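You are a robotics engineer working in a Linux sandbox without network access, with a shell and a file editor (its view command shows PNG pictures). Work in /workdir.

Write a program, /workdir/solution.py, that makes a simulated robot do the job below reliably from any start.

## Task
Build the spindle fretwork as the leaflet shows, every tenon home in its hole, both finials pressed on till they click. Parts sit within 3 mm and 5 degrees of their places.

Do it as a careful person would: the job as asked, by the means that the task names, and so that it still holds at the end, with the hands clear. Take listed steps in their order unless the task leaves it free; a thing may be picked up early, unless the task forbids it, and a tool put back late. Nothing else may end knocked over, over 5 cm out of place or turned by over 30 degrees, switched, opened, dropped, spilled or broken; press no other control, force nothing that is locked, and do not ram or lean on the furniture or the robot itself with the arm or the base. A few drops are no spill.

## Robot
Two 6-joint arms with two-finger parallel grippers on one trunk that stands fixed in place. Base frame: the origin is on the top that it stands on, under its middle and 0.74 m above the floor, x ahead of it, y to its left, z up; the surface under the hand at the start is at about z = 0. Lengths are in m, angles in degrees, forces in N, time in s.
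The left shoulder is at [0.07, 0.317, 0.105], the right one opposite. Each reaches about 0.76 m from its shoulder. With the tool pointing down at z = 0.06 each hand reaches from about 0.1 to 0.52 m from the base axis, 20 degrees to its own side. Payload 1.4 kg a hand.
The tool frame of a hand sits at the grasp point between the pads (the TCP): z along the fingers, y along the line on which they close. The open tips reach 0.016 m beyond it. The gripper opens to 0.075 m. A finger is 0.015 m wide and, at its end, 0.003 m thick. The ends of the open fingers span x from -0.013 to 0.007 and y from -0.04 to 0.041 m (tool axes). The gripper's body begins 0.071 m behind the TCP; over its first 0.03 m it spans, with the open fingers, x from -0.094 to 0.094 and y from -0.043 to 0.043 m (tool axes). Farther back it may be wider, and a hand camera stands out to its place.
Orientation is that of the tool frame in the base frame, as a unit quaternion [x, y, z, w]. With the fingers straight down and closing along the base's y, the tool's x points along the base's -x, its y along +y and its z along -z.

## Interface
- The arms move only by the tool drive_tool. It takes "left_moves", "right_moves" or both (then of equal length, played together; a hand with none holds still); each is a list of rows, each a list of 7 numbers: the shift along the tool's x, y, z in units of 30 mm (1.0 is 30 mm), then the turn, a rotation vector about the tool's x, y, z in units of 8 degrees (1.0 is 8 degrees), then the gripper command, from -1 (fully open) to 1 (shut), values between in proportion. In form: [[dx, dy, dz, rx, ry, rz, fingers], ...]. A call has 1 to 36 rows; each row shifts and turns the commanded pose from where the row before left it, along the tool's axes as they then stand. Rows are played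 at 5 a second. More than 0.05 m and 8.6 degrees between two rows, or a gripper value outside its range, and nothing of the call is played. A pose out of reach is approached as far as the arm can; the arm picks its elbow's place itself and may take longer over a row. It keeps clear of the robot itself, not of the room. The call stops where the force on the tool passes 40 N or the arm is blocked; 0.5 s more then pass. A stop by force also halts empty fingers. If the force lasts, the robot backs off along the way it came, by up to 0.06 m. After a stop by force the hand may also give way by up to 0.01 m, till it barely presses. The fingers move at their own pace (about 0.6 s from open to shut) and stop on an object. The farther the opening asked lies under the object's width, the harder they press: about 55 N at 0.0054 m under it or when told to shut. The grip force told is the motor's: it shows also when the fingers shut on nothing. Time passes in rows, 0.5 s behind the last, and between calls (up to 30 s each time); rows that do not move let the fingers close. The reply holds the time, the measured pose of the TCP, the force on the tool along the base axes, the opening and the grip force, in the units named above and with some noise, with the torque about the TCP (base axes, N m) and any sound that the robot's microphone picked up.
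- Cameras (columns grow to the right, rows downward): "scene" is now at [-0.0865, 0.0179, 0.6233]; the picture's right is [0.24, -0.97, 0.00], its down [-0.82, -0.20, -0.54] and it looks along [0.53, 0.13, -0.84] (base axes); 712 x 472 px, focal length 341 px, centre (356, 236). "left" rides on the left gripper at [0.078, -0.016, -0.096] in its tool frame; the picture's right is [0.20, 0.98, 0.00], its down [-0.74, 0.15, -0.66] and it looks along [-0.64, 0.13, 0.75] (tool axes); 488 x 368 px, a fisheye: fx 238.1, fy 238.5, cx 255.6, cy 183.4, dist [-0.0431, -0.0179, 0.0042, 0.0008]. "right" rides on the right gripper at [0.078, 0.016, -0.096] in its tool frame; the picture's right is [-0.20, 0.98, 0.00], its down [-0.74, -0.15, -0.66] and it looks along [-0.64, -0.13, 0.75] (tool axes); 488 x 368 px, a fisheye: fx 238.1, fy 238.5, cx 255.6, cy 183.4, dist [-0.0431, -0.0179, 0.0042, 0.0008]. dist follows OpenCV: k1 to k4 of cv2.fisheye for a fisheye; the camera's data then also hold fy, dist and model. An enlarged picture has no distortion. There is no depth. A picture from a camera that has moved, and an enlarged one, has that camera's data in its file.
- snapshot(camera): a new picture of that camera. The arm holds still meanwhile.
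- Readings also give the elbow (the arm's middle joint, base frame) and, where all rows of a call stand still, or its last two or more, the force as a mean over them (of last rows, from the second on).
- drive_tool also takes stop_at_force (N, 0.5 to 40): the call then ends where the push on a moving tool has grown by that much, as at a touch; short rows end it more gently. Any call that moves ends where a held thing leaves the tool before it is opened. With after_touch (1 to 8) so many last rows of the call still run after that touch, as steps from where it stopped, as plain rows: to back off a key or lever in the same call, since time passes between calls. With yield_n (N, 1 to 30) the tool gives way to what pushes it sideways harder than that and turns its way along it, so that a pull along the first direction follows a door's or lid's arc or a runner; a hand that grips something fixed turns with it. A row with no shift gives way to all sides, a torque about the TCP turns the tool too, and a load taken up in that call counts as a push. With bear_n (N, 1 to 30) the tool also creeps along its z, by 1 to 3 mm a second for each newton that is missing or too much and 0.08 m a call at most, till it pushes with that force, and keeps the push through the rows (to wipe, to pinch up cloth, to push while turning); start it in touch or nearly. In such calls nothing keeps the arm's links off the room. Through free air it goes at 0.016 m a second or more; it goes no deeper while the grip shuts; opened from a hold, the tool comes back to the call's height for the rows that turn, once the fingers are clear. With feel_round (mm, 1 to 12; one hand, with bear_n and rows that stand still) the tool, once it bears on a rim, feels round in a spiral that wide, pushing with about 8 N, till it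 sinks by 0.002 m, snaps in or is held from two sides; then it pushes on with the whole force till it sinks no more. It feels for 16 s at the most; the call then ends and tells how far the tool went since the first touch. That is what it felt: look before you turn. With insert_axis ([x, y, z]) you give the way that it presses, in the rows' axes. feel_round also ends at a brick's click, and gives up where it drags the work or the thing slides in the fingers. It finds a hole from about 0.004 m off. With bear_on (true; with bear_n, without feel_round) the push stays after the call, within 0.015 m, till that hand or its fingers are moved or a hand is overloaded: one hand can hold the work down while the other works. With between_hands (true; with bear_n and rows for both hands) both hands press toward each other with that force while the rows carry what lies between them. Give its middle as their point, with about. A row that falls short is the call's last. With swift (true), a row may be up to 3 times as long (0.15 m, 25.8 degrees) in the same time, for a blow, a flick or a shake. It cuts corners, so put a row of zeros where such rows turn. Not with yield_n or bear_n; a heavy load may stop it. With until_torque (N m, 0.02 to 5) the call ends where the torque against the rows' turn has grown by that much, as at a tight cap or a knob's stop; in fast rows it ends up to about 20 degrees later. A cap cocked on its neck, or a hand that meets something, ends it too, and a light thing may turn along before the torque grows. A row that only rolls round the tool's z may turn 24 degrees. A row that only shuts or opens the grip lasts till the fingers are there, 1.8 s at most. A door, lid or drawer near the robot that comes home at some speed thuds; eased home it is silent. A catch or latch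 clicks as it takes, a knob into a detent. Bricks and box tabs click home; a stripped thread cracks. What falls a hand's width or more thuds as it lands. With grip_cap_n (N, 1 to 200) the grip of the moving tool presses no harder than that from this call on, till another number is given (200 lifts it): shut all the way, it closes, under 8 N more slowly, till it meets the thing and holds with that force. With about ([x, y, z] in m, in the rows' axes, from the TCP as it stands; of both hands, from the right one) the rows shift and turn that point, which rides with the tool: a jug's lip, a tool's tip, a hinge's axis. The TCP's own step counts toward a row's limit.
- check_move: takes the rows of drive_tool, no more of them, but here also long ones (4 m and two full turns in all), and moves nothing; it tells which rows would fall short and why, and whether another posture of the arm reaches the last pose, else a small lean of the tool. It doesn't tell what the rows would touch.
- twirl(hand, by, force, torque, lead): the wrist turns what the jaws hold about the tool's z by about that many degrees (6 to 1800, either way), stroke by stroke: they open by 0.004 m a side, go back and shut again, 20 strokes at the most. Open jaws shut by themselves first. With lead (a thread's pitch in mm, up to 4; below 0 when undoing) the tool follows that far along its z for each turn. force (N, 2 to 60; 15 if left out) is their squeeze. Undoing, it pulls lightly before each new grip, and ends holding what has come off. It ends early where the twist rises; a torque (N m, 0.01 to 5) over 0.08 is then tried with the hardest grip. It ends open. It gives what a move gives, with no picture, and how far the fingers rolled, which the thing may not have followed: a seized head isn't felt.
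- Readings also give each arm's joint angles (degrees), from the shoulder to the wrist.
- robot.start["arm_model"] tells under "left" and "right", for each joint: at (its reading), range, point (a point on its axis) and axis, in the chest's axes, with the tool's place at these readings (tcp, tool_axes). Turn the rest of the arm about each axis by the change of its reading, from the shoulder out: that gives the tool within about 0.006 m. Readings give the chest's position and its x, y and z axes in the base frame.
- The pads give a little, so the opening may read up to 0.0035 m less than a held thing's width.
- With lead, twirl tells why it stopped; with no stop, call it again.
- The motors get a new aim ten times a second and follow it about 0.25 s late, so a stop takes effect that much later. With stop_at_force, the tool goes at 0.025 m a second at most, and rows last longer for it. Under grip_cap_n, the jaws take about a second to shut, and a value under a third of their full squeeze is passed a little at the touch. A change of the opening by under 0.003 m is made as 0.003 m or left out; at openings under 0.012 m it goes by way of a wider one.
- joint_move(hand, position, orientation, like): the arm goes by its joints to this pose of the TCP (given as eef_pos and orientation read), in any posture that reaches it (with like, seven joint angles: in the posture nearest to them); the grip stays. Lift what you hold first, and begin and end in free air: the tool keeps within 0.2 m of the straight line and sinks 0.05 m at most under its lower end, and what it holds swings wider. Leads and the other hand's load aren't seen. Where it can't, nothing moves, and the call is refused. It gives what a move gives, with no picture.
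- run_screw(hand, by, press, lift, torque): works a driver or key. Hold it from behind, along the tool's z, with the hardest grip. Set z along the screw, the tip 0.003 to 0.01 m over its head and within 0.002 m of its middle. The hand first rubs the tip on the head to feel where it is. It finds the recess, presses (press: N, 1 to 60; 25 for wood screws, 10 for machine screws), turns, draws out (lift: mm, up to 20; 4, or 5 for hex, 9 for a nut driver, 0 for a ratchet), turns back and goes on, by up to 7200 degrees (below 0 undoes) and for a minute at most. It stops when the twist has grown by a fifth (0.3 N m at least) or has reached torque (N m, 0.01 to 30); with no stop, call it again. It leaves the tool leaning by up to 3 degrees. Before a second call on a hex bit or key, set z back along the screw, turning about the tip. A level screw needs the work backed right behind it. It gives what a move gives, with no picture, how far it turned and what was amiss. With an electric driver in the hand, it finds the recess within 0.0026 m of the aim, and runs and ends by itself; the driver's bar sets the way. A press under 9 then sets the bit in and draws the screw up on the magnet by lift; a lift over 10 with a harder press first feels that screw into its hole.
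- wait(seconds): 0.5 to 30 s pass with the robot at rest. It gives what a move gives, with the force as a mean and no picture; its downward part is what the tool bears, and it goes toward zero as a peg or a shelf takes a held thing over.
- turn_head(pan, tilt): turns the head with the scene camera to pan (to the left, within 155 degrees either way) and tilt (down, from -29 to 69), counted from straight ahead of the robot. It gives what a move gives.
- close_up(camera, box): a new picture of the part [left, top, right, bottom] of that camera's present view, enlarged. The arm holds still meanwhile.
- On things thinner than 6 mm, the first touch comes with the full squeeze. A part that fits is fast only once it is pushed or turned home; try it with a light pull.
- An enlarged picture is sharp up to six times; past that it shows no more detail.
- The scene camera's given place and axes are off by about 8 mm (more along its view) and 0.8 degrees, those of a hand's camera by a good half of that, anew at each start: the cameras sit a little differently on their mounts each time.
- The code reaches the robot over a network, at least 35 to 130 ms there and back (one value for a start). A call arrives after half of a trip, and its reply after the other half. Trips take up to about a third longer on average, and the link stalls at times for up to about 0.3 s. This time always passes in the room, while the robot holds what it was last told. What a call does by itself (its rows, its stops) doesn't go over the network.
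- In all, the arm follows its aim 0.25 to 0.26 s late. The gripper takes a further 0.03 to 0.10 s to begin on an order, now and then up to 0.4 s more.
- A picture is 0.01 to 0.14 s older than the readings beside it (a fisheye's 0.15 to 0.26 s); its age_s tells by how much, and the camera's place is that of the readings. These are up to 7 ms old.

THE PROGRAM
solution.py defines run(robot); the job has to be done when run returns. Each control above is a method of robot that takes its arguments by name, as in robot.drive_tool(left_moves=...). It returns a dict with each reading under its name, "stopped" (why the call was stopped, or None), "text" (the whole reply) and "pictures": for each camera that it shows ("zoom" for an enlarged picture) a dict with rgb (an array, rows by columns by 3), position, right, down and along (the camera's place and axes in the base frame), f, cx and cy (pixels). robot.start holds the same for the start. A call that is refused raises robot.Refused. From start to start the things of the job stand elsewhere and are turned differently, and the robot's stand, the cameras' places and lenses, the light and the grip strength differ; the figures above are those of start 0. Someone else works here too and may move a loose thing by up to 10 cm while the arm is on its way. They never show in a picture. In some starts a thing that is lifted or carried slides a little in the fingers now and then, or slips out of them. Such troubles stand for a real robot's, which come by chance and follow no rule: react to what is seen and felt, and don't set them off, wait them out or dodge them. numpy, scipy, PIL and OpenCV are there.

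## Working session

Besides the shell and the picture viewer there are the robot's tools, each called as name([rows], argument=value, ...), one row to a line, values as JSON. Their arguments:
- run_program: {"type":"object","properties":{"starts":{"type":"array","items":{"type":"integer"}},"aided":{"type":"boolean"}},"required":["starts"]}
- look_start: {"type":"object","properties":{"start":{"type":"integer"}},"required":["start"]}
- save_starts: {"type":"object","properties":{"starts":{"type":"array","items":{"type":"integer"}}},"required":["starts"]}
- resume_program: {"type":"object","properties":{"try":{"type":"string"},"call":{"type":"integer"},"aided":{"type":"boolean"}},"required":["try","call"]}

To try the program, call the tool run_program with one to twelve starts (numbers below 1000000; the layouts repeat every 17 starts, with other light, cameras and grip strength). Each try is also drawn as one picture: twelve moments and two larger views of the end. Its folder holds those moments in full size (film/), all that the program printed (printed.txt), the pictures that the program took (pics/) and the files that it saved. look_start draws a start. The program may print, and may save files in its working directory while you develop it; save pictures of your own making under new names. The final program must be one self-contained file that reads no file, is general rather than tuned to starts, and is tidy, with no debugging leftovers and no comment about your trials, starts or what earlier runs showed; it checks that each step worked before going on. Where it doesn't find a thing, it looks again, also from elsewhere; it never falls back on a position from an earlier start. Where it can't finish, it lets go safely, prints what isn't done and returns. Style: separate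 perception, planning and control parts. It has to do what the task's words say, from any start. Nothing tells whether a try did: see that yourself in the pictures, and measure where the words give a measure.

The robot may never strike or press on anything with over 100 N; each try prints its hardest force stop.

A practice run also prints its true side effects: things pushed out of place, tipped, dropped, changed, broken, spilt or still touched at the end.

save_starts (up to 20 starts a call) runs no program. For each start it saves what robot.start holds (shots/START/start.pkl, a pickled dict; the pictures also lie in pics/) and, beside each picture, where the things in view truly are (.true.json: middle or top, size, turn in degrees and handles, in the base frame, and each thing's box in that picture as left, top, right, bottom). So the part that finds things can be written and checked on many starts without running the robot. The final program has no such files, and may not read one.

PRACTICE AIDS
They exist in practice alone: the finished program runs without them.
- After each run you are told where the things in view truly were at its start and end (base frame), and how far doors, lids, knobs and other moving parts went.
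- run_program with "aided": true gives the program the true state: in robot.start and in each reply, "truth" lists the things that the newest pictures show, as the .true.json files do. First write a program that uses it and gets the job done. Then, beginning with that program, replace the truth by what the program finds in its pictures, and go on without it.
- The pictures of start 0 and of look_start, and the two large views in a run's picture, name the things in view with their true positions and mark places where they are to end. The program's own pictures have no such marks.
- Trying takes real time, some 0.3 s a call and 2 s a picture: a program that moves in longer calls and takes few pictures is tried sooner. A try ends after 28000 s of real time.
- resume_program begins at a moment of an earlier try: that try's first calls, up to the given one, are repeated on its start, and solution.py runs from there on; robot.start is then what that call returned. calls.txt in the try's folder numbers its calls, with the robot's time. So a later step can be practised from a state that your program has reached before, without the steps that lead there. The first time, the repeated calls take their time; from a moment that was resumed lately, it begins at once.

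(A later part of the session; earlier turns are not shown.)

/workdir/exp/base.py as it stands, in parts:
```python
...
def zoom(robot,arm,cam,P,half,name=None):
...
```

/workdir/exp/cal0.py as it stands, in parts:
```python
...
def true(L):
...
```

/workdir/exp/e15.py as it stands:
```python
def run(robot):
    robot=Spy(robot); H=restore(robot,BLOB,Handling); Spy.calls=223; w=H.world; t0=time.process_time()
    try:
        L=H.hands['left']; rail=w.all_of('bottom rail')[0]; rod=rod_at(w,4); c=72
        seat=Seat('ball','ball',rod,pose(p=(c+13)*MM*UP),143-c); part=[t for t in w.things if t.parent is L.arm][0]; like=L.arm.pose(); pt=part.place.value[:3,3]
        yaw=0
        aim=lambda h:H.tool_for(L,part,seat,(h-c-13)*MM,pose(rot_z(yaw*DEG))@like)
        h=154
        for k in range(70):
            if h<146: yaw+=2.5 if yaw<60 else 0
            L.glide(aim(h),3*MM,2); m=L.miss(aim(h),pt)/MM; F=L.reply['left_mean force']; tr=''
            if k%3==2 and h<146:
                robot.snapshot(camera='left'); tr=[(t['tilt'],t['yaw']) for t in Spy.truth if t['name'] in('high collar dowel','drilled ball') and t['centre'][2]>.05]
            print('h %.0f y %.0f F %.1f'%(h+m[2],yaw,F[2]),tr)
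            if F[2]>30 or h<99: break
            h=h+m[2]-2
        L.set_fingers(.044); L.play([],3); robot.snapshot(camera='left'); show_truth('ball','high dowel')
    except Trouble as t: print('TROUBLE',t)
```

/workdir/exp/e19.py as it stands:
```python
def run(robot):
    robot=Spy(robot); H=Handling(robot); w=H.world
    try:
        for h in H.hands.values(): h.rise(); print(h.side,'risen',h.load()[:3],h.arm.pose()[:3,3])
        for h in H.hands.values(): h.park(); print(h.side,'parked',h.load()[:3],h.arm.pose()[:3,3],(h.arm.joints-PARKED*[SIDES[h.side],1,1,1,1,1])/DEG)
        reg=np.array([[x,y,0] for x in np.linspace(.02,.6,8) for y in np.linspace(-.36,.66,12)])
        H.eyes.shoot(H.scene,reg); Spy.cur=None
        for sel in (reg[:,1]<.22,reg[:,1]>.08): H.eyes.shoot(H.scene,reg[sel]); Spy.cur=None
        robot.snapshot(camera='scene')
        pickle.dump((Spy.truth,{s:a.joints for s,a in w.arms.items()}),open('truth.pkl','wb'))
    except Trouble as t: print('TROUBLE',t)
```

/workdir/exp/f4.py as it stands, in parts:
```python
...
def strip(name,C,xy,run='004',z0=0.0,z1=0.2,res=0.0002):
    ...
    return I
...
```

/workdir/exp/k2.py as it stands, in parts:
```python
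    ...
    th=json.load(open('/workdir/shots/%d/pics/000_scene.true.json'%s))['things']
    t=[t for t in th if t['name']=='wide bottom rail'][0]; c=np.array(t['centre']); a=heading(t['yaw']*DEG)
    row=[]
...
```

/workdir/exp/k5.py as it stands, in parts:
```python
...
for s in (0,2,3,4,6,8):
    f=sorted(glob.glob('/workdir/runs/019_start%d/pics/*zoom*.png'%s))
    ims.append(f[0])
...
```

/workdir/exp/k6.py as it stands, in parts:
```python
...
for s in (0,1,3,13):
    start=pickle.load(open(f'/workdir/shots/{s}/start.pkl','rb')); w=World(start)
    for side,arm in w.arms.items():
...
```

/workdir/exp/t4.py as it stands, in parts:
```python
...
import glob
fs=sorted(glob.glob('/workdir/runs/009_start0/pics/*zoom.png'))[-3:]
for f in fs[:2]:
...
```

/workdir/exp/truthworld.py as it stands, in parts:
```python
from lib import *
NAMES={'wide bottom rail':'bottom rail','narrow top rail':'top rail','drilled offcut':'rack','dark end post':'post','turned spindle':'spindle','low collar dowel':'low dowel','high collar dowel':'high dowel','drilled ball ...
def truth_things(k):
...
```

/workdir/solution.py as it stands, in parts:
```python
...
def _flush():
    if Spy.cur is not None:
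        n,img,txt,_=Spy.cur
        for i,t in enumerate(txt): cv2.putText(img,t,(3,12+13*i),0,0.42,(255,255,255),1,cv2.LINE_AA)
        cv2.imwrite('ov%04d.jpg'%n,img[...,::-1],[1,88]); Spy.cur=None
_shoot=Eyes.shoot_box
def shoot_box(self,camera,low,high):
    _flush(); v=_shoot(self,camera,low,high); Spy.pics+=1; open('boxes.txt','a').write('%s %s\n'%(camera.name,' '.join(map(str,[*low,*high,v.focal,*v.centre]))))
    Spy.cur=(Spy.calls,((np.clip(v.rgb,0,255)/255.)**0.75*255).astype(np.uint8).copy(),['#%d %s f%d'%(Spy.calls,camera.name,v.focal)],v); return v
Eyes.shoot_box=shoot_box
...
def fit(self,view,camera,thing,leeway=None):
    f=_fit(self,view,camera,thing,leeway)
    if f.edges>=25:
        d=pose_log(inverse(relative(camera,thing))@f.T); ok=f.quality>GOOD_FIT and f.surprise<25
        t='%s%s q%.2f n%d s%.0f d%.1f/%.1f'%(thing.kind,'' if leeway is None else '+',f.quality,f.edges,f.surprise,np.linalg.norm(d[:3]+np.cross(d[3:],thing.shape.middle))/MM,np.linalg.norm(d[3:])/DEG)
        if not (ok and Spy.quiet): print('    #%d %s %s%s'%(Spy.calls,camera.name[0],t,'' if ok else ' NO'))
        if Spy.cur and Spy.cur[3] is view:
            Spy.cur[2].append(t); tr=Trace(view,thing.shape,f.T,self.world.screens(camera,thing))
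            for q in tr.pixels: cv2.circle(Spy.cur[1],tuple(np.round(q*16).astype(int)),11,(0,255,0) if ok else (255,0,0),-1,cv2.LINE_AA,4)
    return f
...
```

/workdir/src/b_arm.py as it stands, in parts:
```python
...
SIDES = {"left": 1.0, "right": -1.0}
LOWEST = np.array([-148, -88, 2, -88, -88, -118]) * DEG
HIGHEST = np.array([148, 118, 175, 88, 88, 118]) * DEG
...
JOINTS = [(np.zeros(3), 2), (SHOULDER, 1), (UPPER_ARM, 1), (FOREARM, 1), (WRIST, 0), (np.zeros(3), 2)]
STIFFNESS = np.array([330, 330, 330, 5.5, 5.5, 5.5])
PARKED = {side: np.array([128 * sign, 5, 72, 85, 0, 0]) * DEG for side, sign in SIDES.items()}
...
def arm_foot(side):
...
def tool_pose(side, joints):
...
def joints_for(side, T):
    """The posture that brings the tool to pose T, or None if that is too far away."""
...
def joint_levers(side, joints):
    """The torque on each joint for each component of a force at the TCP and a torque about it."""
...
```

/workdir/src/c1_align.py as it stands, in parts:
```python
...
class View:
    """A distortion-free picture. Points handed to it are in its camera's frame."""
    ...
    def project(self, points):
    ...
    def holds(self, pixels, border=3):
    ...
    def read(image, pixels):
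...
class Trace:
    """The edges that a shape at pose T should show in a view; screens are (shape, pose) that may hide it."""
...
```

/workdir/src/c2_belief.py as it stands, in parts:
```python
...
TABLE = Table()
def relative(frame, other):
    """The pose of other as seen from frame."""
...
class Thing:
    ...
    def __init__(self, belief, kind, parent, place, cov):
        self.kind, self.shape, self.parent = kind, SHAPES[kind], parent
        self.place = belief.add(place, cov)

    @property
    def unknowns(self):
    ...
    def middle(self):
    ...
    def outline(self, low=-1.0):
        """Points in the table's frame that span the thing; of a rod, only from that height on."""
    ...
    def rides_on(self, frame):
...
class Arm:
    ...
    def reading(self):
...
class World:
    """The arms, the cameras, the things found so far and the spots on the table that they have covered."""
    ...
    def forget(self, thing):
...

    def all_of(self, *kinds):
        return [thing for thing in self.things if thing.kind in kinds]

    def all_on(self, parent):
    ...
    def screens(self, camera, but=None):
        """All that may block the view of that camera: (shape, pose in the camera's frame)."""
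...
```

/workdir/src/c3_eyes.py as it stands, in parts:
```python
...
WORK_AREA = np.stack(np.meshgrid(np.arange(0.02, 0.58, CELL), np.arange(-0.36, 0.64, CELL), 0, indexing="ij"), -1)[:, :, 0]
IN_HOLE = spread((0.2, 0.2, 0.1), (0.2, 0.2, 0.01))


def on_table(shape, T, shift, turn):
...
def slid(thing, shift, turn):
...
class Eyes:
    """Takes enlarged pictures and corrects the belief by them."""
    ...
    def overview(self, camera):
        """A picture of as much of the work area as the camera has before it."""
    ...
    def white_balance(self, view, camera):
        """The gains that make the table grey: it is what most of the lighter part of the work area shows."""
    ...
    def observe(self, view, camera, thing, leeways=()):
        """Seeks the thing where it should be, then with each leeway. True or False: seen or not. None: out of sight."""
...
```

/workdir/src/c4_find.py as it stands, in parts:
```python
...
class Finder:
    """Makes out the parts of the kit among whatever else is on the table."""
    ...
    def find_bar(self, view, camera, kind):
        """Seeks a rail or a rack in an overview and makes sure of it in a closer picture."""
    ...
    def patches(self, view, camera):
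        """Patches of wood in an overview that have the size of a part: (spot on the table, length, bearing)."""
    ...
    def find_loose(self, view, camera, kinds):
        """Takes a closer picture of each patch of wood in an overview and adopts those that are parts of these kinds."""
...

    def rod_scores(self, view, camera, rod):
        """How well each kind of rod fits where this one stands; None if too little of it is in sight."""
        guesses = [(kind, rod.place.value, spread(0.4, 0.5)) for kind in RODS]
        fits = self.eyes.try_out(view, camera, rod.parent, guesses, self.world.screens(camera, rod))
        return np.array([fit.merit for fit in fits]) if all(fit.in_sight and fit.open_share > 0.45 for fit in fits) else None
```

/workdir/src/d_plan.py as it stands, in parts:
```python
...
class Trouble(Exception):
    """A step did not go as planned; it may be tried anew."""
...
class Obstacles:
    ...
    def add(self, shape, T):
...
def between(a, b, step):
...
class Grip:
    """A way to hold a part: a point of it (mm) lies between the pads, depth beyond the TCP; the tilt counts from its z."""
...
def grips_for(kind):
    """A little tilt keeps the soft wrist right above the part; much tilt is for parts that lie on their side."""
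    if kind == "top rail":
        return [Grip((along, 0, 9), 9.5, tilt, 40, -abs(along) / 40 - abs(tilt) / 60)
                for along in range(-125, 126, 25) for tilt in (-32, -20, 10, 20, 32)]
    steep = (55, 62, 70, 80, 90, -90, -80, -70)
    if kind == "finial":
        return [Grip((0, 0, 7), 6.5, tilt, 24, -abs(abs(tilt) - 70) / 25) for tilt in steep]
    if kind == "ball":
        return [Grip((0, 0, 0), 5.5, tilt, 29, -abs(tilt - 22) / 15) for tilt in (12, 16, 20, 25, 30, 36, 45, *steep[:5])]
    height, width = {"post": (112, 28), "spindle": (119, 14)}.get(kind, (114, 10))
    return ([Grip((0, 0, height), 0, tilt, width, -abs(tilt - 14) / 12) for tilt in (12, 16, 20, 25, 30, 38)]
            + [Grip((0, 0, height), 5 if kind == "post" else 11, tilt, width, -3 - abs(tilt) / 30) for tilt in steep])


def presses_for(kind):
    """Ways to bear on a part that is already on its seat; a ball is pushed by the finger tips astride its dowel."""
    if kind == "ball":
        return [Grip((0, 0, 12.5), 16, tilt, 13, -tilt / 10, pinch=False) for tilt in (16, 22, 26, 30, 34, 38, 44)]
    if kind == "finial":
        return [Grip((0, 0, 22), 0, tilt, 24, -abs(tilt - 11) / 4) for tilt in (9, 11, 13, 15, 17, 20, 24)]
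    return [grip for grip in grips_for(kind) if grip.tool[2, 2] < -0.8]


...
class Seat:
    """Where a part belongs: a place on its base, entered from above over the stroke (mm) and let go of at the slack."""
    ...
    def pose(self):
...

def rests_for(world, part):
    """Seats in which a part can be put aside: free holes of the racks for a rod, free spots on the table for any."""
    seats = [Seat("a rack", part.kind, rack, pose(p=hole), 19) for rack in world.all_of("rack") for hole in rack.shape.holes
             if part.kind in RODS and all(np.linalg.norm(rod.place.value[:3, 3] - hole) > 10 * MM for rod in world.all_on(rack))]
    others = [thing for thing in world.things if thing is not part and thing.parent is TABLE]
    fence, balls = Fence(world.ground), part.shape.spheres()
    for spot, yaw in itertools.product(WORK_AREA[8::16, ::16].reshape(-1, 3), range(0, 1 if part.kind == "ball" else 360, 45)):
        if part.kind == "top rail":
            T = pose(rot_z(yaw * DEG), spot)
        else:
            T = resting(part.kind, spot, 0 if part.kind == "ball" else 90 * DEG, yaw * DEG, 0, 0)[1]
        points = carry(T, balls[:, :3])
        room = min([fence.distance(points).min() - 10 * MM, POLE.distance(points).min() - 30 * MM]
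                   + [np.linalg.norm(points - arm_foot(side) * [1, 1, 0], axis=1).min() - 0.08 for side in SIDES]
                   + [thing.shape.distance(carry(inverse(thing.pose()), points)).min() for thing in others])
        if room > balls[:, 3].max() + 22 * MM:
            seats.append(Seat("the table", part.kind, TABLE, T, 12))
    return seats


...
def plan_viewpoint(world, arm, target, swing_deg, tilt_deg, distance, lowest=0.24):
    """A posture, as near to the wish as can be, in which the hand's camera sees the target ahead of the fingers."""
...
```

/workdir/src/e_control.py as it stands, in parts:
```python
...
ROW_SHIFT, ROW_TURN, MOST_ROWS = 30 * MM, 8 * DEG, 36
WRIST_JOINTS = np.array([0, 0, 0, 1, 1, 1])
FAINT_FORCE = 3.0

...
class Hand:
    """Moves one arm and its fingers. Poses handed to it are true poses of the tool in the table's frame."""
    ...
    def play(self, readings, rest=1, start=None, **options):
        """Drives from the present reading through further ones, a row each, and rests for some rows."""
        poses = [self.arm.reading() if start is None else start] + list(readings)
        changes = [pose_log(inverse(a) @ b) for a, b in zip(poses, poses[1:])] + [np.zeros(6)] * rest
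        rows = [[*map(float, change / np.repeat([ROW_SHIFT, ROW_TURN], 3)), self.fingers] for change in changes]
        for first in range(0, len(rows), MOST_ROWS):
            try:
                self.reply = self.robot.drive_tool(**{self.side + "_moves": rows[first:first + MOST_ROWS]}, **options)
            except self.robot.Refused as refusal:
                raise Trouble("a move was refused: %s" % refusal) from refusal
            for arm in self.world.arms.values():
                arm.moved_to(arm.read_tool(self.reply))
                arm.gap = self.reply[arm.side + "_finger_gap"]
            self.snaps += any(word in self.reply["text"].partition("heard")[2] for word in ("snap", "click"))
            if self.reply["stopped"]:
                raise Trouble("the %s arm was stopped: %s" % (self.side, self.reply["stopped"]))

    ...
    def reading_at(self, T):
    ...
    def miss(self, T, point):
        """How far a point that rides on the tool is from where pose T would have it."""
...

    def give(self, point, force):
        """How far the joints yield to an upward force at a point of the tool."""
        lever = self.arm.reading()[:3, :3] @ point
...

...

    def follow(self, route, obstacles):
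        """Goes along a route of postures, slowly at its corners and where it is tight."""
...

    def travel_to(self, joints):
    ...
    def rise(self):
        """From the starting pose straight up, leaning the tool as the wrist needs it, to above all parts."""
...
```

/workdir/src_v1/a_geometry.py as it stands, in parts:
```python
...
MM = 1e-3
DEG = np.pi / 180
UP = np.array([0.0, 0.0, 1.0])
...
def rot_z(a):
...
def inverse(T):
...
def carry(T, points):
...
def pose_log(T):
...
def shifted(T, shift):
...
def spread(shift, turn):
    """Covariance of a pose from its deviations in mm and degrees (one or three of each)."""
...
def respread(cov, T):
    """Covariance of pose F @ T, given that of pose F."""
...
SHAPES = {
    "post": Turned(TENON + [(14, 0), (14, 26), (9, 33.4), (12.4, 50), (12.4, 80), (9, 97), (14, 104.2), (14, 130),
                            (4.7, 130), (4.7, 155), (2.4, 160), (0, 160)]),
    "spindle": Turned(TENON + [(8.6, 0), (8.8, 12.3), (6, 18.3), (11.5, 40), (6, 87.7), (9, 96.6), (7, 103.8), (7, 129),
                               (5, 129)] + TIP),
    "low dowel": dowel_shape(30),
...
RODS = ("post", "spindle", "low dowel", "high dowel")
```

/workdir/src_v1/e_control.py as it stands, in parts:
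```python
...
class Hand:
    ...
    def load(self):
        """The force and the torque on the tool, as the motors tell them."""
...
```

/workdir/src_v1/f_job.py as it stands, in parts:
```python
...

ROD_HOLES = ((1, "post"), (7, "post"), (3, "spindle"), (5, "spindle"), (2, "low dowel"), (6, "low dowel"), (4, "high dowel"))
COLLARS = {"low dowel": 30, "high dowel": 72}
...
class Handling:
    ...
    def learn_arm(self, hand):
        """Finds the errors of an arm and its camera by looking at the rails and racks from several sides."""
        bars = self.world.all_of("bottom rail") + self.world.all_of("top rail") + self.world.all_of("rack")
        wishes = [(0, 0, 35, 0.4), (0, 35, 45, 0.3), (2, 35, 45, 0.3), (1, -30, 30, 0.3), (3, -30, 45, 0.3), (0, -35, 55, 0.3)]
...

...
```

```bash
cd /workdir; python3 - <<'E'
s=open('src/e_control.py').read()
a=s.index('    def give('); b=s.index('    def follow(')
s=s[:a]+'''    def wrist_bend(self, point, force):
        """How far the joints of the soft wrist yield to an upward force at a point of the tool."""
        lever = self.arm.reading()[:3, :3] @ point
        return joint_levers(self.side, self.arm.joints) @ np.r_[force * UP, np.cross(lever, force * UP)] * JOINT_GIVE

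    def reaim(self, aim, new_aim):
        """Changes the posture that the joints aim at, which under load is not the one they have."""
        new_aim = np.clip(new_aim, LOWEST - 2 * DEG, HIGHEST + 2 * DEG)
        poses = tool_pose(self.side, between(aim, new_aim, 3 * MM))
        self.play(poses[1:], 3, poses[0])
        return new_aim

    def push(self, seated, point, end, firm, most):
        """Lowers a point of the tool toward a height above where the pose seated has it, and tells the height reached.

        It stops at a snap, at the force most, or near the end where the force is by firm above that of sliding.
        The wrist is aimed as far beyond its place as the load bends it back, so that the push stays upright."""
        self.play([], rest=3)
        idle, snaps, height = self.force(), self.snaps, self.miss(seated, point)[2]
        step, force, drag, aim, bent = 2.5 * MM, 0.0, 0.0, self.arm.joints, np.zeros(6)
        for _ in range(80):
            step = min(step, max(height - end + 1 * MM, 1.2 * MM))
            goal = joints_for(self.side, self.reading_at(shifted(seated, (height - step) * UP)))
            bend = self.wrist_bend(point, force)
            aim = self.reaim(aim, aim + goal - self.arm.joints - (bend - bent))
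            bent, before, height = bend, height, self.miss(seated, point)[2]
            force = self.force() - idle if self.force() - idle > FAINT_FORCE else 0.0
            lag = self.arm.reading()[2, 3] - tool_pose(self.side, aim + bent)[2, 3]
            at_end = height < end + 2 * MM and force > drag + firm or height < end - (1.5 + 0.25 * force) * MM
            if at_end or force > most or lag > (8 + force) * MM or self.snaps > snaps:
                break
            sliding = before - height > 0.6 * step
            drag = force if sliding and height > end + 3 * MM else drag
            step = min(1.5 * step, 8 * MM) if sliding else 1.2 * MM
        if force or lag > 2 * MM:
            self.reaim(aim, self.arm.joints)
        return height

'''+s[b:]
s=s.replace('WRIST_JOINTS = np.array([0, 0, 0, 1, 1, 1])\n','')
open('src/e_control.py','w').write(s)
s=open('src/b_arm.py').read()
s=s.replace('STIFFNESS = np.array([330, 330, 330, 5.5, 5.5, 5.5])','JOINT_GIVE = np.array([0, 0, 0, 1, 1, 1]) / 5.5  # radians per N m; only the wrist is soft enough to count')
open('src/b_arm.py','w').write(s)
s=open('src/d_plan.py').read()
s=s.replace('Grip((0, 0, 12.5), 16, tilt, 13','Grip((0, 0, 14), 16, tilt, 13')
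open('src/d_plan.py','w').write(s)
s=open('src/c2_belief.py').read()
s=s.replace('''        self.place = belief.add(place, cov)

    @property''','''        self.place, self.home = belief.add(place, cov), False

    @property''')
open('src/c2_belief.py','w').write(s)
s=open('src/c3_eyes.py').read()
s=s.replace('''IN_HOLE = spread((0.2, 0.2, 0.1), (0.2, 0.2, 0.01))
''','''IN_HOLE = spread((0.2, 0.2, 0.1), (0.2, 0.2, 0.01))
LEANING = respread(spread(0.1, (1.2, 1.2, 0)), pose(p=10 * MM * UP))
''')
open('src/c3_eyes.py','w').write(s)
E
cat > src/f1_survey.py <<'E'


# ======================================================================================
# Control: looking around
# ======================================================================================

BARS = {"bottom rail": 1, "top rail": 1, "rack": 2}
TOUR = ((0, 35, 0.4), (35, 45, 0.3), (-30, 30, 0.3), (30, 45, 0.3), (-35, 55, 0.3), (20, 25, 0.35))


class Survey:
    """Moves the arms out of the scene camera's way, or their cameras about, to learn where everything is."""

    def __init__(self, robot):
        self.world = World(robot.start)
        self.eyes = Eyes(robot, self.world)
        self.finder, self.scene = Finder(self.eyes), self.world.cameras["scene"]
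        self.hands = {side: Hand(robot, self.world, side) for side in SIDES}
        self.hand, self.learnt, self.unsorted = None, set(), {}

    def begin(self):
        for hand in self.hands.values():
            hand.rise()
        for view, camera in self.outlooks():
            self.find_bars(view, camera)
            self.finder.find_loose(view, camera, SHAPES)
            if all(self.world.all_of(kind) for kind in BARS):
                break
        self.sort_rods()

    def park(self):
        for hand in sorted(self.hands.values(), key=lambda hand: hand is not self.hand):
            hand.park()

    def use(self, side):
        """Makes way for that arm and, the first time, learns its errors."""
        for hand in self.hands.values():
            if hand.side != side:
                hand.park()
        self.hand = self.hands[side]
        if side not in self.learnt:
            self.learn_arm(self.hand)
            self.learnt.add(side)
        return self.hand

    def sides_by_ease(self, target):
        return sorted(SIDES, key=lambda side: np.linalg.norm(target - arm_foot(side)) - 0.25 * (side in self.learnt))

    def view_from_hand(self, hand, target, *wish):
        """Takes the hand to where its camera sees the target; tells if there is such a place."""
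        joints = plan_viewpoint(self.world, hand.arm, target, *wish)
        if joints is not None:
            hand.travel_to(joints)
        return joints is not None

    def observe_bars(self, view, camera, target):
        bars = [bar for bar in self.world.all_on(TABLE) if bar.kind in BARS]
        for bar in sorted(bars, key=lambda bar: np.linalg.norm(bar.middle() - target)):
            self.eyes.observe(view, camera, bar)

    def learn_arm(self, hand):
        """Finds the errors of an arm and its camera by looking at the nearest rails and racks from several sides."""
        bars = [bar.middle() for bar in self.world.all_on(TABLE) if bar.kind in BARS]
        bars.sort(key=lambda middle: np.linalg.norm(middle - arm_foot(hand.side)))
        for target, wish in zip(itertools.cycle(bars[:3]), TOUR):
            if self.view_from_hand(hand, target, *wish):
                self.observe_bars(self.eyes.overview(hand.camera), hand.camera, target)

    def outlooks(self):
        """Overviews (view, camera) of the table: first the scene camera's, then those of the hands, spot by spot."""
        self.park()
        yield self.eyes.overview(self.scene), self.scene
        for side in self.sides_by_ease(np.array([0.3, 0.1, 0])):
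            hand = self.use(side)
            for x, y in ((0.45, 0.48), (0.48, 0.25), (0.45, 0.03), (0.25, 0.03), (0.22, 0.25), (0.25, 0.48)):
                target = np.array([x, y * SIDES[side], 0])
                if self.view_from_hand(hand, target, 0, 15, 0.35):
                    view = self.eyes.overview(hand.camera)
                    self.observe_bars(view, hand.camera, target)
                    yield view, hand.camera

    def find_bars(self, view, camera):
        for kind, count in BARS.items():
            for _ in range(count - len(self.world.all_of(kind))):
                bar = self.finder.find_bar(view, camera, kind)
                if bar is not None and kind == "rack":
                    self.doubt_holes(bar)

    def doubt_holes(self, rack):
        """Until they have been looked at, the holes of a rack that seem free count as holding the thickest rod."""
        for hole in free_holes(self.world, rack):
            self.unsorted[self.world.add("post", rack, pose(p=hole), IN_HOLE)] = []

    def sort_rods(self):
        """Looks at the racks from the side to tell what stands in their doubtful holes."""
        for rack in self.world.all_of("rack"):
            rods = [rod for rod in self.world.all_on(rack) if rod in self.unsorted]
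            for side, tilt, offset in itertools.product(self.sides_by_ease(rack.middle()), (50, 35), (0, 35)):
                if all(is_clear(self.unsorted[rod]) for rod in rods):
                    break
                hand, target = self.use(side), rack.middle() + 60 * MM * UP
                outward, across = target - arm_foot(side), rack.pose()[:3, 1]
                swing = np.arctan(np.cross(outward, across)[2] / (outward @ across + 1e-9)) / DEG
                if self.view_from_hand(hand, target, np.clip(swing, -55, 55) - np.sign(swing) * offset, tilt, 0.35):
                    view = self.eyes.shoot(hand.camera, np.concatenate([thing.outline() for thing in (rack, *rods)]))
                    if view and self.eyes.observe(view, hand.camera, rack, [slid(rack, 3, 2)]):
                        for rod in rods:
                            self.unsorted[rod] += self.finder.rod_scores(view, hand.camera, rod)
            for rod in rods:
                kind = rod_kind(self.unsorted.pop(rod))
                self.world.forget(rod)
                if kind is not None:
                    self.world.add(kind, rack, rod.place.value, IN_HOLE)

    def free_parts(self, kind):
        return [part for part in self.world.all_of(kind) if part.parent is TABLE or getattr(part.parent, "kind", "") == "rack"]

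    def seek(self, kind):
        """Looks from one place after another until a free part of that kind is known."""
        if kind in RODS:
            for rack in self.world.all_of("rack"):
                self.doubt_holes(rack)
            self.sort_rods()
        for view, camera in self.outlooks() if not self.free_parts(kind) else ():
            self.find_bars(view, camera)
            self.finder.find_loose(view, camera, [kind])
            self.sort_rods()
            if self.free_parts(kind):
                return
        if not self.free_parts(kind):
            raise Trouble("no %s is to be found" % kind)

    def take_stock(self):
        """Checks on all things with the scene camera, forgets those that are gone and seeks them anew."""
        self.park()
        moved = [thing for thing in self.world.all_on(TABLE) if not self.check_on(thing)]
        riders = {thing: [rider for rider in self.world.things if rider.rides_on(thing)] for thing in moved}
        for thing in moved:
            self.world.forget(thing)
        view = self.eyes.overview(self.scene)
        for thing in moved:
            found = riders[thing] and self.finder.find_bar(view, self.scene, thing.kind)
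            if found:
                self.world.carry_over(riders[thing], thing, found)
        self.find_bars(view, self.scene)
        self.finder.find_loose(view, self.scene, SHAPES)
        self.sort_rods()

    def check_on(self, thing):
        """Whether a thing on the table is still about where it was; what is plainly gone from it is forgotten."""
        riders = [rider for rider in self.world.things if rider.rides_on(thing)]
        view = self.eyes.shoot(self.scene, np.concatenate([part.outline() for part in (thing, *riders)]), 20 * MM)
        if view is None:
            return True
        if self.eyes.observe(view, self.scene, thing, [slid(thing, 3, 2), slid(thing, 10, 6)]) is False:
            return False
        for rider in riders if thing.kind != "rack" else ():
            if rider in self.world.things and self.eyes.observe(view, self.scene, rider, [LEANING]) is False:
                rider.home = False
        return True
E
python3 - <<'E'
s=open('/workdir/src/c4_find.py').read()
a=s.index('    def rod_scores')
s=s[:a]+'''    def rod_scores(self, view, camera, rod):
        """How well each kind of rod fits where this one stands, in a list that is empty if too little is in sight."""
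        guesses = [(kind, rod.place.value, spread(0.4, 0.5)) for kind in RODS]
        fits = self.eyes.try_out(view, camera, rod.parent, guesses, self.world.screens(camera, rod))
        return [[fit.merit for fit in fits]] if all(fit.in_sight and fit.open_share > 0.45 for fit in fits) else []


def rod_kind(scores):
    """The kind of rod that the scores of some views speak for; None for an empty hole."""
    mean = np.mean(scores, axis=0) if scores else np.zeros(len(RODS))
    return RODS[mean.argmax()] if mean.max() > 0.5 else None


def is_clear(scores):
    if not scores:
        return False
    second, best = np.sort(np.mean(scores, axis=0))[-2:]
    return best < 0.35 or best > 0.65 and best - second > 0.08 or len(scores) >= 3
'''
open('/workdir/src/c4_find.py','w').write(s)
s=open('/workdir/src/c2_belief.py').read()
s=s.replace('''    def all_of(self, *kinds):''','''    def carry_over(self, riders, old, new):
        """Puts what rode on a bar on that bar as it was found anew, which may be end for end."""
        turn = pose(rot_z(np.pi if relative(old, new)[0, 0] < 0 else 0))
        for rider in riders:
            if rider.parent is old:
                rider.parent, rider.place.value = new, turn @ rider.place.value
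        self.things += riders

    def all_of(self, *kinds):''')
open('/workdir/src/c2_belief.py','w').write(s)
s=open('/workdir/src/d_plan.py').read()
a=s.index('def rests_for'); b=s.index('    others = [thing for thing in world.things if thing is not part and')
s=s[:a]+'''def free_holes(world, rack):
    return [hole for hole in rack.shape.holes
            if all(np.linalg.norm(rod.place.value[:2, 3] - hole[:2]) > 10 * MM for rod in world.all_on(rack))]


def rests_for(world, part):
    """Seats in which a part can be put aside: free holes of the racks for a rod, free spots on the table for any."""
    racks = world.all_of("rack") if part.kind in RODS else []
    seats = [Seat("a rack", part.kind, rack, pose(p=hole), 19) for rack in racks for hole in free_holes(world, rack)]
'''+s[b:]
open('/workdir/src/d_plan.py','w').write(s)
E
rm src/f_job.py
cat > exp/dev.py <<'E'


# ---- dev wrapper ----
import pickle, time, base64, zlib
np.set_printoptions(precision=1,suppress=True,linewidth=200)
NAMES={'wide bottom rail':'bottom rail','narrow top rail':'top rail','drilled offcut':'rack','dark end post':'post','turned spindle':'spindle','low collar dowel':'low dowel','high collar dowel':'high dowel','drilled ball':'ball','acorn finial':'finial'}
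LOG=open('log.txt','w')
def log(*a): print('#%d'%Spy.calls,*a,file=LOG,flush=True)
class Spy:
    calls=0; truth=[]; pics=0; cur=None; last=None
    def __init__(s,robot): s._r=robot; s.start=robot.start; s.Refused=robot.Refused; Spy.truth=robot.start.get('truth') or []
    def __getattr__(s,n):
        f=getattr(s._r,n)
        def g(**k):
            r=f(**k); Spy.calls+=1
            if r.get('truth'): Spy.truth=r['truth']
            extra=[l for l in r['text'].split('\n') if l.strip() and not l.startswith(('left_','right_','chest','head','left j','right j','clock'))]
            if n=='drive_tool' and extra: log('!!',extra)
            return r
        return g
def _flush():
    if Spy.cur is not None:
        n,img,txt,_=Spy.cur
        for i,t in enumerate(txt[:14]): cv2.putText(img,t,(3,12+13*i),0,0.42,(255,255,255),1,cv2.LINE_AA)
        cv2.imwrite('ov%04d.jpg'%n,img[...,::-1],[1,88]); Spy.cur=None
_shoot=Eyes.shoot_box
def shoot_box(self,camera,low,high):
    _flush(); v=_shoot(self,camera,low,high); Spy.pics+=1
    Spy.cur=(Spy.calls,((np.clip(v.rgb,0,255)/255.)**0.75*255).astype(np.uint8).copy(),['#%d %s f%d'%(Spy.calls,camera.name,v.focal)],v); return v
Eyes.shoot_box=shoot_box
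def _paint(view,kind,f,screens,t):
    if Spy.cur and Spy.cur[3] is view:
        Spy.cur[2].append(t); tr=Trace(view,SHAPES[kind],f.T,screens)
        for q in tr.pixels: cv2.circle(Spy.cur[1],tuple(np.round(q*16).astype(int)),11,(0,255,0) if f.good else (255,0,0),-1,cv2.LINE_AA,4)
_fit=Eyes.fit
def fit(self,view,camera,thing,leeway=None):
    f=_fit(self,view,camera,thing,leeway)
    if f.in_sight:
        d=pose_log(inverse(relative(camera,thing))@f.T)
        t='%s%s q%.2f n%d s%.0f d%.1f/%.1f'%(thing.kind,'' if leeway is None else '+',f.quality,f.edges,f.surprise,np.linalg.norm(d[:3]+np.cross(d[3:],thing.shape.middle))/MM,np.linalg.norm(d[3:])/DEG)
        log('   fit',camera.name[0],t,'' if f.good else 'NO'); _paint(view,thing.kind,f,self.world.screens(camera,thing),t)
    return f
Eyes.fit=fit
_try=Eyes.try_out
def try_out(self,view,camera,parent,guesses,screens):
    fits=_try(self,view,camera,parent,guesses,screens); k=int(np.argmax([f.merit for f in fits])); f=fits[k]
    by={}
    for g,x in zip(guesses,fits): by[g[0]]=max(by.get(g[0],-9),x.merit)
    t='%s q%.2f n%d s%.0f o%.2f'%(guesses[k][0],f.quality,f.edges,f.surprise,f.open_share)
    log('   try',camera.name[0],t,(camera.pose()@f.T)[:3,3]/MM,' '.join('%s:%.2f'%(a[:4],b) for a,b in by.items()) if len(by)>1 else '','' if f.good else 'NO'); _paint(view,guesses[k][0],f,screens,t)
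    return fits
Eyes.try_out=try_out
def show_truth(*kinds):
    log('truth',[(NAMES[t['name']],t['centre'],t['tilt'],t['yaw']) for t in Spy.truth if NAMES.get(t['name']) in kinds])
def show_cal(w,side):
    a=w.arms[side]; c=w.cameras[side]; sd=np.sqrt(np.diag(w.belief.cov))
    log('cal',side,'off',a.offsets.value/DEG,sd[a.offsets.rows]/DEG,'mount',pose_log(inverse(c.told)@c.mount.value)/np.repeat([MM,DEG],3),sd[c.mount.rows][:3]/MM)
def tilt_of(g): return round(180-np.degrees(np.arctan2(g.tool[0,2],g.tool[2,2]))%360)
def compare(w,truth):
    out=[]; left=list(w.things)
    for t in {(t['name'],tuple(t['centre'])):t for t in truth if t['name'] in NAMES}.values():
        c=[x for x in left if x.kind==NAMES[t['name']] and np.linalg.norm(x.middle()-t['centre'])<.03]
        if c: x=min(c,key=lambda x:np.linalg.norm(x.middle()-t['centre'])); left.remove(x); out.append('%s %.0f'%(x.kind[:4],np.linalg.norm(x.middle()-t['centre'])/MM))
        else: out.append('MISSING %s %s'%(t['name'],t['centre']))
    return ', '.join(out+['EXTRA %s %s'%(x.kind,x.middle()/MM) for x in left if x.kind!='rack'])
E
cat > exp/e21.py <<'E'
def run(robot):
    robot=Spy(robot); truth=list(Spy.truth); S=Survey(robot); t0=time.process_time()
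    try: S.begin()
    except Trouble as t: print('TROUBLE',t)
    _flush(); log('RESULT',compare(S.world,truth)); show_cal(S.world,'left'); log('cpu %.0f pics %d'%(time.process_time()-t0,Spy.pics),S.learnt,[c.balance if c.balance is None else c.balance*100 for c in S.world.cameras.values()])
E
exp/mk.sh e21
cat > exp/k7.py <<'E'
from lib import *
import time
class R:
    def __init__(s,pics): s.pics=pics
for s in (0,2,3,4,5,6,8):
    d='/workdir/runs/019_start%d/'%s; start=pickle.load(open(f'/workdir/shots/{s}/start.pkl','rb')); w=World(start)
    truth,joints=pickle.load(open(d+'truth.pkl','rb'))
    for k,j in joints.items(): w.arms[k].joints=j
    pics=[load(f) for f in sorted(glob.glob(d+'pics/*zoom.png'))]; cam=w.cameras['scene']; E=Eyes(None,w); F=Finder(E)
    cam.balance=E.white_balance(View(pics[0],np.ones(3)),cam); views=[View(p,cam.balance) for p in pics]
    def shoot(camera,points,pad=0):
        p=carry(inverse(cam.pose()),np.reshape(points,(-1,3))); return max(views[::-1],key=lambda v:v.holds(v.project(p),10).mean())
    E.shoot=shoot; t=time.time()
    for kind in ('bottom rail','top rail','rack','rack'):
        b=F.find_bar(views[0],cam,kind); print(s,kind,b and b.middle())
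        if b and kind=='rack':
            for h in b.shape.holes: w.add('post',b,pose(p=h),IN_HOLE)
    print('  t',time.time()-t,cam.balance); t=time.time()
    print('  patches',[(np.round(p[0][:2],2).tolist(),round(p[1]*1000)) for p in F.patches(views[0],cam)],time.time()-t)
    print('  true',[(t['name'][-4:],np.round(t['centre'][:2],2).tolist()) for t in json.load(open(f'/workdir/shots/{s}/pics/000_scene.true.json'))['things'] if t['name'][-4:] in ('ball','nial')])
E
cd exp; OMP_NUM_THREADS=1 python3 k7.py
```

```text
0 bottom rail [0.3004 0.2114 0.012 ]
0 top rail [0.4554 0.185  0.009 ]
0 rack [ 0.2786 -0.0535  0.013 ]
0 rack [0.3303 0.4355 0.013 ]
  t 2.411869525909424 [0.9432 0.9894 1.1129]
  patches [([0.04, 0.59], 107), ([0.16, 0.08], 29), ([0.21, 0.02], 40), ([0.28, 0.58], 148), ([0.32, -0.17], 33), ([0.39, 0.11], 34), ([0.52, -0.31], 13), ([0.56, 0.19], 110), ([0.57, 0.06], 123)] 0.20717144012451172
  true [('ball', [0.47, 0.51]), ('ball', [0.32, -0.17]), ('ball', [0.16, 0.08]), ('nial', [0.21, 0.03]), ('nial', [0.4, 0.11])]
2 bottom rail [0.3708 0.1958 0.012 ]
2 top rail [0.4965 0.1906 0.009 ]
2 rack [ 0.4403 -0.0703  0.013 ]
2 rack [0.3809 0.4468 0.013 ]
  t 2.0588109493255615 [0.9611 0.9923 1.083 ]
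  patches [([0.04, 0.59], 110), ([0.15, 0.25], 36), ([0.18, 0.14], 28), ([0.23, 0.11], 28), ([0.26, 0.22], 40), ([0.31, -0.05], 56), ([0.32, -0.03], 56), ([0.46, -0.27], 63), ([0.46, -0.25], 63), ([0.53, -0.3], 18)] 0.2052171230316162
  true [('ball', [0.36, 0.51]), ('ball', [0.22, 0.1]), ('ball', [0.17, 0.13]), ('nial', [0.14, 0.24]), ('nial', [0.25, 0.22])]
3 bottom rail [0.2591 0.2828 0.012 ]
3 top rail [0.3953 0.253  0.009 ]
3 rack [ 0.3194 -0.0032  0.013 ]
3 rack None
  t 2.2004454135894775 [0.9502 0.9849 1.1059]
  patches [([0.03, 0.6], 74), ([0.06, 0.63], 74), ([0.13, -0.0], 28), ([0.16, 0.22], 39), ([0.19, 0.01], 23), ([0.23, 0.42], 53), ([0.34, 0.19], 30), ([0.34, 0.41], 34), ([0.45, -0.09], 43), ([0.48, -0.25], 19), ([0.55, 0.33], 108), ([0.57, 0.19], 125)] 0.1617891788482666
  true [('ball', [0.33, 0.18]), ('ball', [0.33, 0.39]), ('ball', [0.12, -0.01]), ('nial', [0.15, 0.2]), ('nial', [0.45, -0.11])]
4 bottom rail [0.3067 0.1874 0.012 ]
4 top rail [0.3959 0.2201 0.009 ]
4 rack [ 0.3415 -0.0777  0.013 ]
4 rack [0.3453 0.4659 0.013 ]
  t 2.189591884613037 [0.9139 0.9891 1.1546]
  patches [([0.04, 0.58], 125), ([0.06, 0.11], 27), ([0.22, 0.31], 36), ([0.22, 0.1], 28), ([0.21, -0.08], 48), ([0.29, 0.58], 137), ([0.47, 0.01], 41), ([0.5, 0.18], 34), ([0.57, 0.23], 106)] 0.4774641990661621
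  true [('ball', [0.22, 0.1]), ('ball', [0.5, 0.18]), ('ball', [0.06, 0.11]), ('nial', [0.22, 0.31]), ('nial', [0.47, 0.01])]
5 bottom rail [0.3188 0.1736 0.012 ]
5 top rail [0.4105 0.1573 0.009 ]
5 rack [0.3268 0.438  0.013 ]
5 rack [ 0.3586 -0.0928  0.013 ]
  t 2.3495020866394043 [0.93   0.9885 1.1233]
  patches [([0.03, 0.57], 130), ([0.1, -0.01], 25), ([0.15, 0.23], 27), ([0.21, 0.04], 38), ([0.23, 0.1], 38), ([0.23, -0.1], 55), ([0.23, -0.08], 55), ([0.32, -0.02], 36), ([0.33, 0.52], 41), ([0.42, 0.54], 99), ([0.44, 0.62], 19), ([0.49, 0.21], 33), ([0.52, -0.33], 23), ([0.57, 0.17], 102)] 0.2344508171081543
  true [('ball', [0.14, 0.24]), ('ball', [0.49, 0.23]), ('ball', [0.1, 0.0]), ('nial', [0.21, 0.05]), ('nial', [0.24, 0.12])]
6 bottom rail [0.3126 0.1059 0.012 ]
6 top rail [0.4243 0.0503 0.009 ]
6 rack [0.4368 0.3636 0.013 ]
6 rack [ 0.2415 -0.1479  0.013 ]
  t 2.238058567047119 [0.9193 0.9778 1.1653]
  patches [([0.03, 0.53], 216), ([0.17, -0.03], 27), ([0.19, 0.07], 28), ([0.2, 0.28], 29), ([0.49, 0.18], 45), ([0.5, -0.18], 48), ([0.57, 0.08], 104)] 0.2524251937866211
  true [('ball', [0.2, 0.28]), ('ball', [0.19, 0.07]), ('ball', [0.18, -0.03]), ('nial', [0.49, 0.18]), ('nial', [0.51, -0.17])]
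8 bottom rail [0.3049 0.0997 0.012 ]
8 top rail [0.4448 0.1194 0.009 ]
8 rack [ 0.3838 -0.1404  0.013 ]
8 rack [0.3173 0.3471 0.013 ]
  t 2.3101961612701416 [0.9483 0.9849 1.1124]
  patches [([0.03, 0.53], 213), ([0.14, -0.07], 41), ([0.15, 0.23], 36), ([0.16, -0.02], 28), ([0.29, 0.31], 210), ([0.25, -0.15], 55), ([0.25, -0.13], 55), ([0.42, 0.32], 23), ([0.53, 0.03], 32), ([0.53, 0.09], 34)] 0.42932677268981934
  true [('ball', [0.16, -0.02]), ('ball', [0.53, 0.09]), ('ball', [0.53, 0.03]), ('nial', [0.16, 0.23]), ('nial', [0.14, -0.08])]
```

```bash
cd /workdir; ls; wc -l src/* src_v1/* exp/*.py
```

```text
__pycache__
exp
pics
runs
shots
solution.py
src
src_v1
start0
   315 src/a_geometry.py
   118 src/b_arm.py
   199 src/c1_align.py
   250 src/c2_belief.py
   118 src/c3_eyes.py
   143 src/c4_find.py
   313 src/d_plan.py
   143 src/e_control.py
   160 src/f1_survey.py
   315 src_v1/a_geometry.py
   117 src_v1/b_arm.py
   184 src_v1/c1_align.py
   234 src_v1/c2_belief.py
    75 src_v1/c3_eyes.py
   218 src_v1/d_plan.py
   117 src_v1/e_control.py
   134 src_v1/f_job.py
    99 exp/base.py
     1 exp/blob.py
    13 exp/cal0.py
    22 exp/common.py
    65 exp/dev.py
    24 exp/dry.py
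    22 exp/e1.py
    17 exp/e10.py
    21 exp/e11.py
    14 exp/e12.py
    13 exp/e13.py
    23 exp/e14.py
    18 exp/e15.py
    17 exp/e16.py
    15 exp/e17.py
    22 exp/e18.py
    11 exp/e19.py
    35 exp/e2.py
     6 exp/e20.py
     5 exp/e21.py
    20 exp/e3.py
    32 exp/e4.py
    33 exp/e5.py
    14 exp/f3.py
    39 exp/f3b.py
    21 exp/f4.py
    24 exp/f5.py
    53 exp/f6.py
    20 exp/f7.py
    17 exp/f8.py
     9 exp/k1.py
    21 exp/k2.py
     7 exp/k3.py
    13 exp/k4.py
     6 exp/k5.py
    10 exp/k6.py
    20 exp/k7.py
    15 exp/lib.py
    13 exp/mont.py
    11 exp/rect.py
    19 exp/t1.py
    23 exp/t2.py
    18 exp/t3.py
    16 exp/t4.py
    21 exp/t5.py
    23 exp/truthworld.py
    78 exp/vis.py
  4212 total
```

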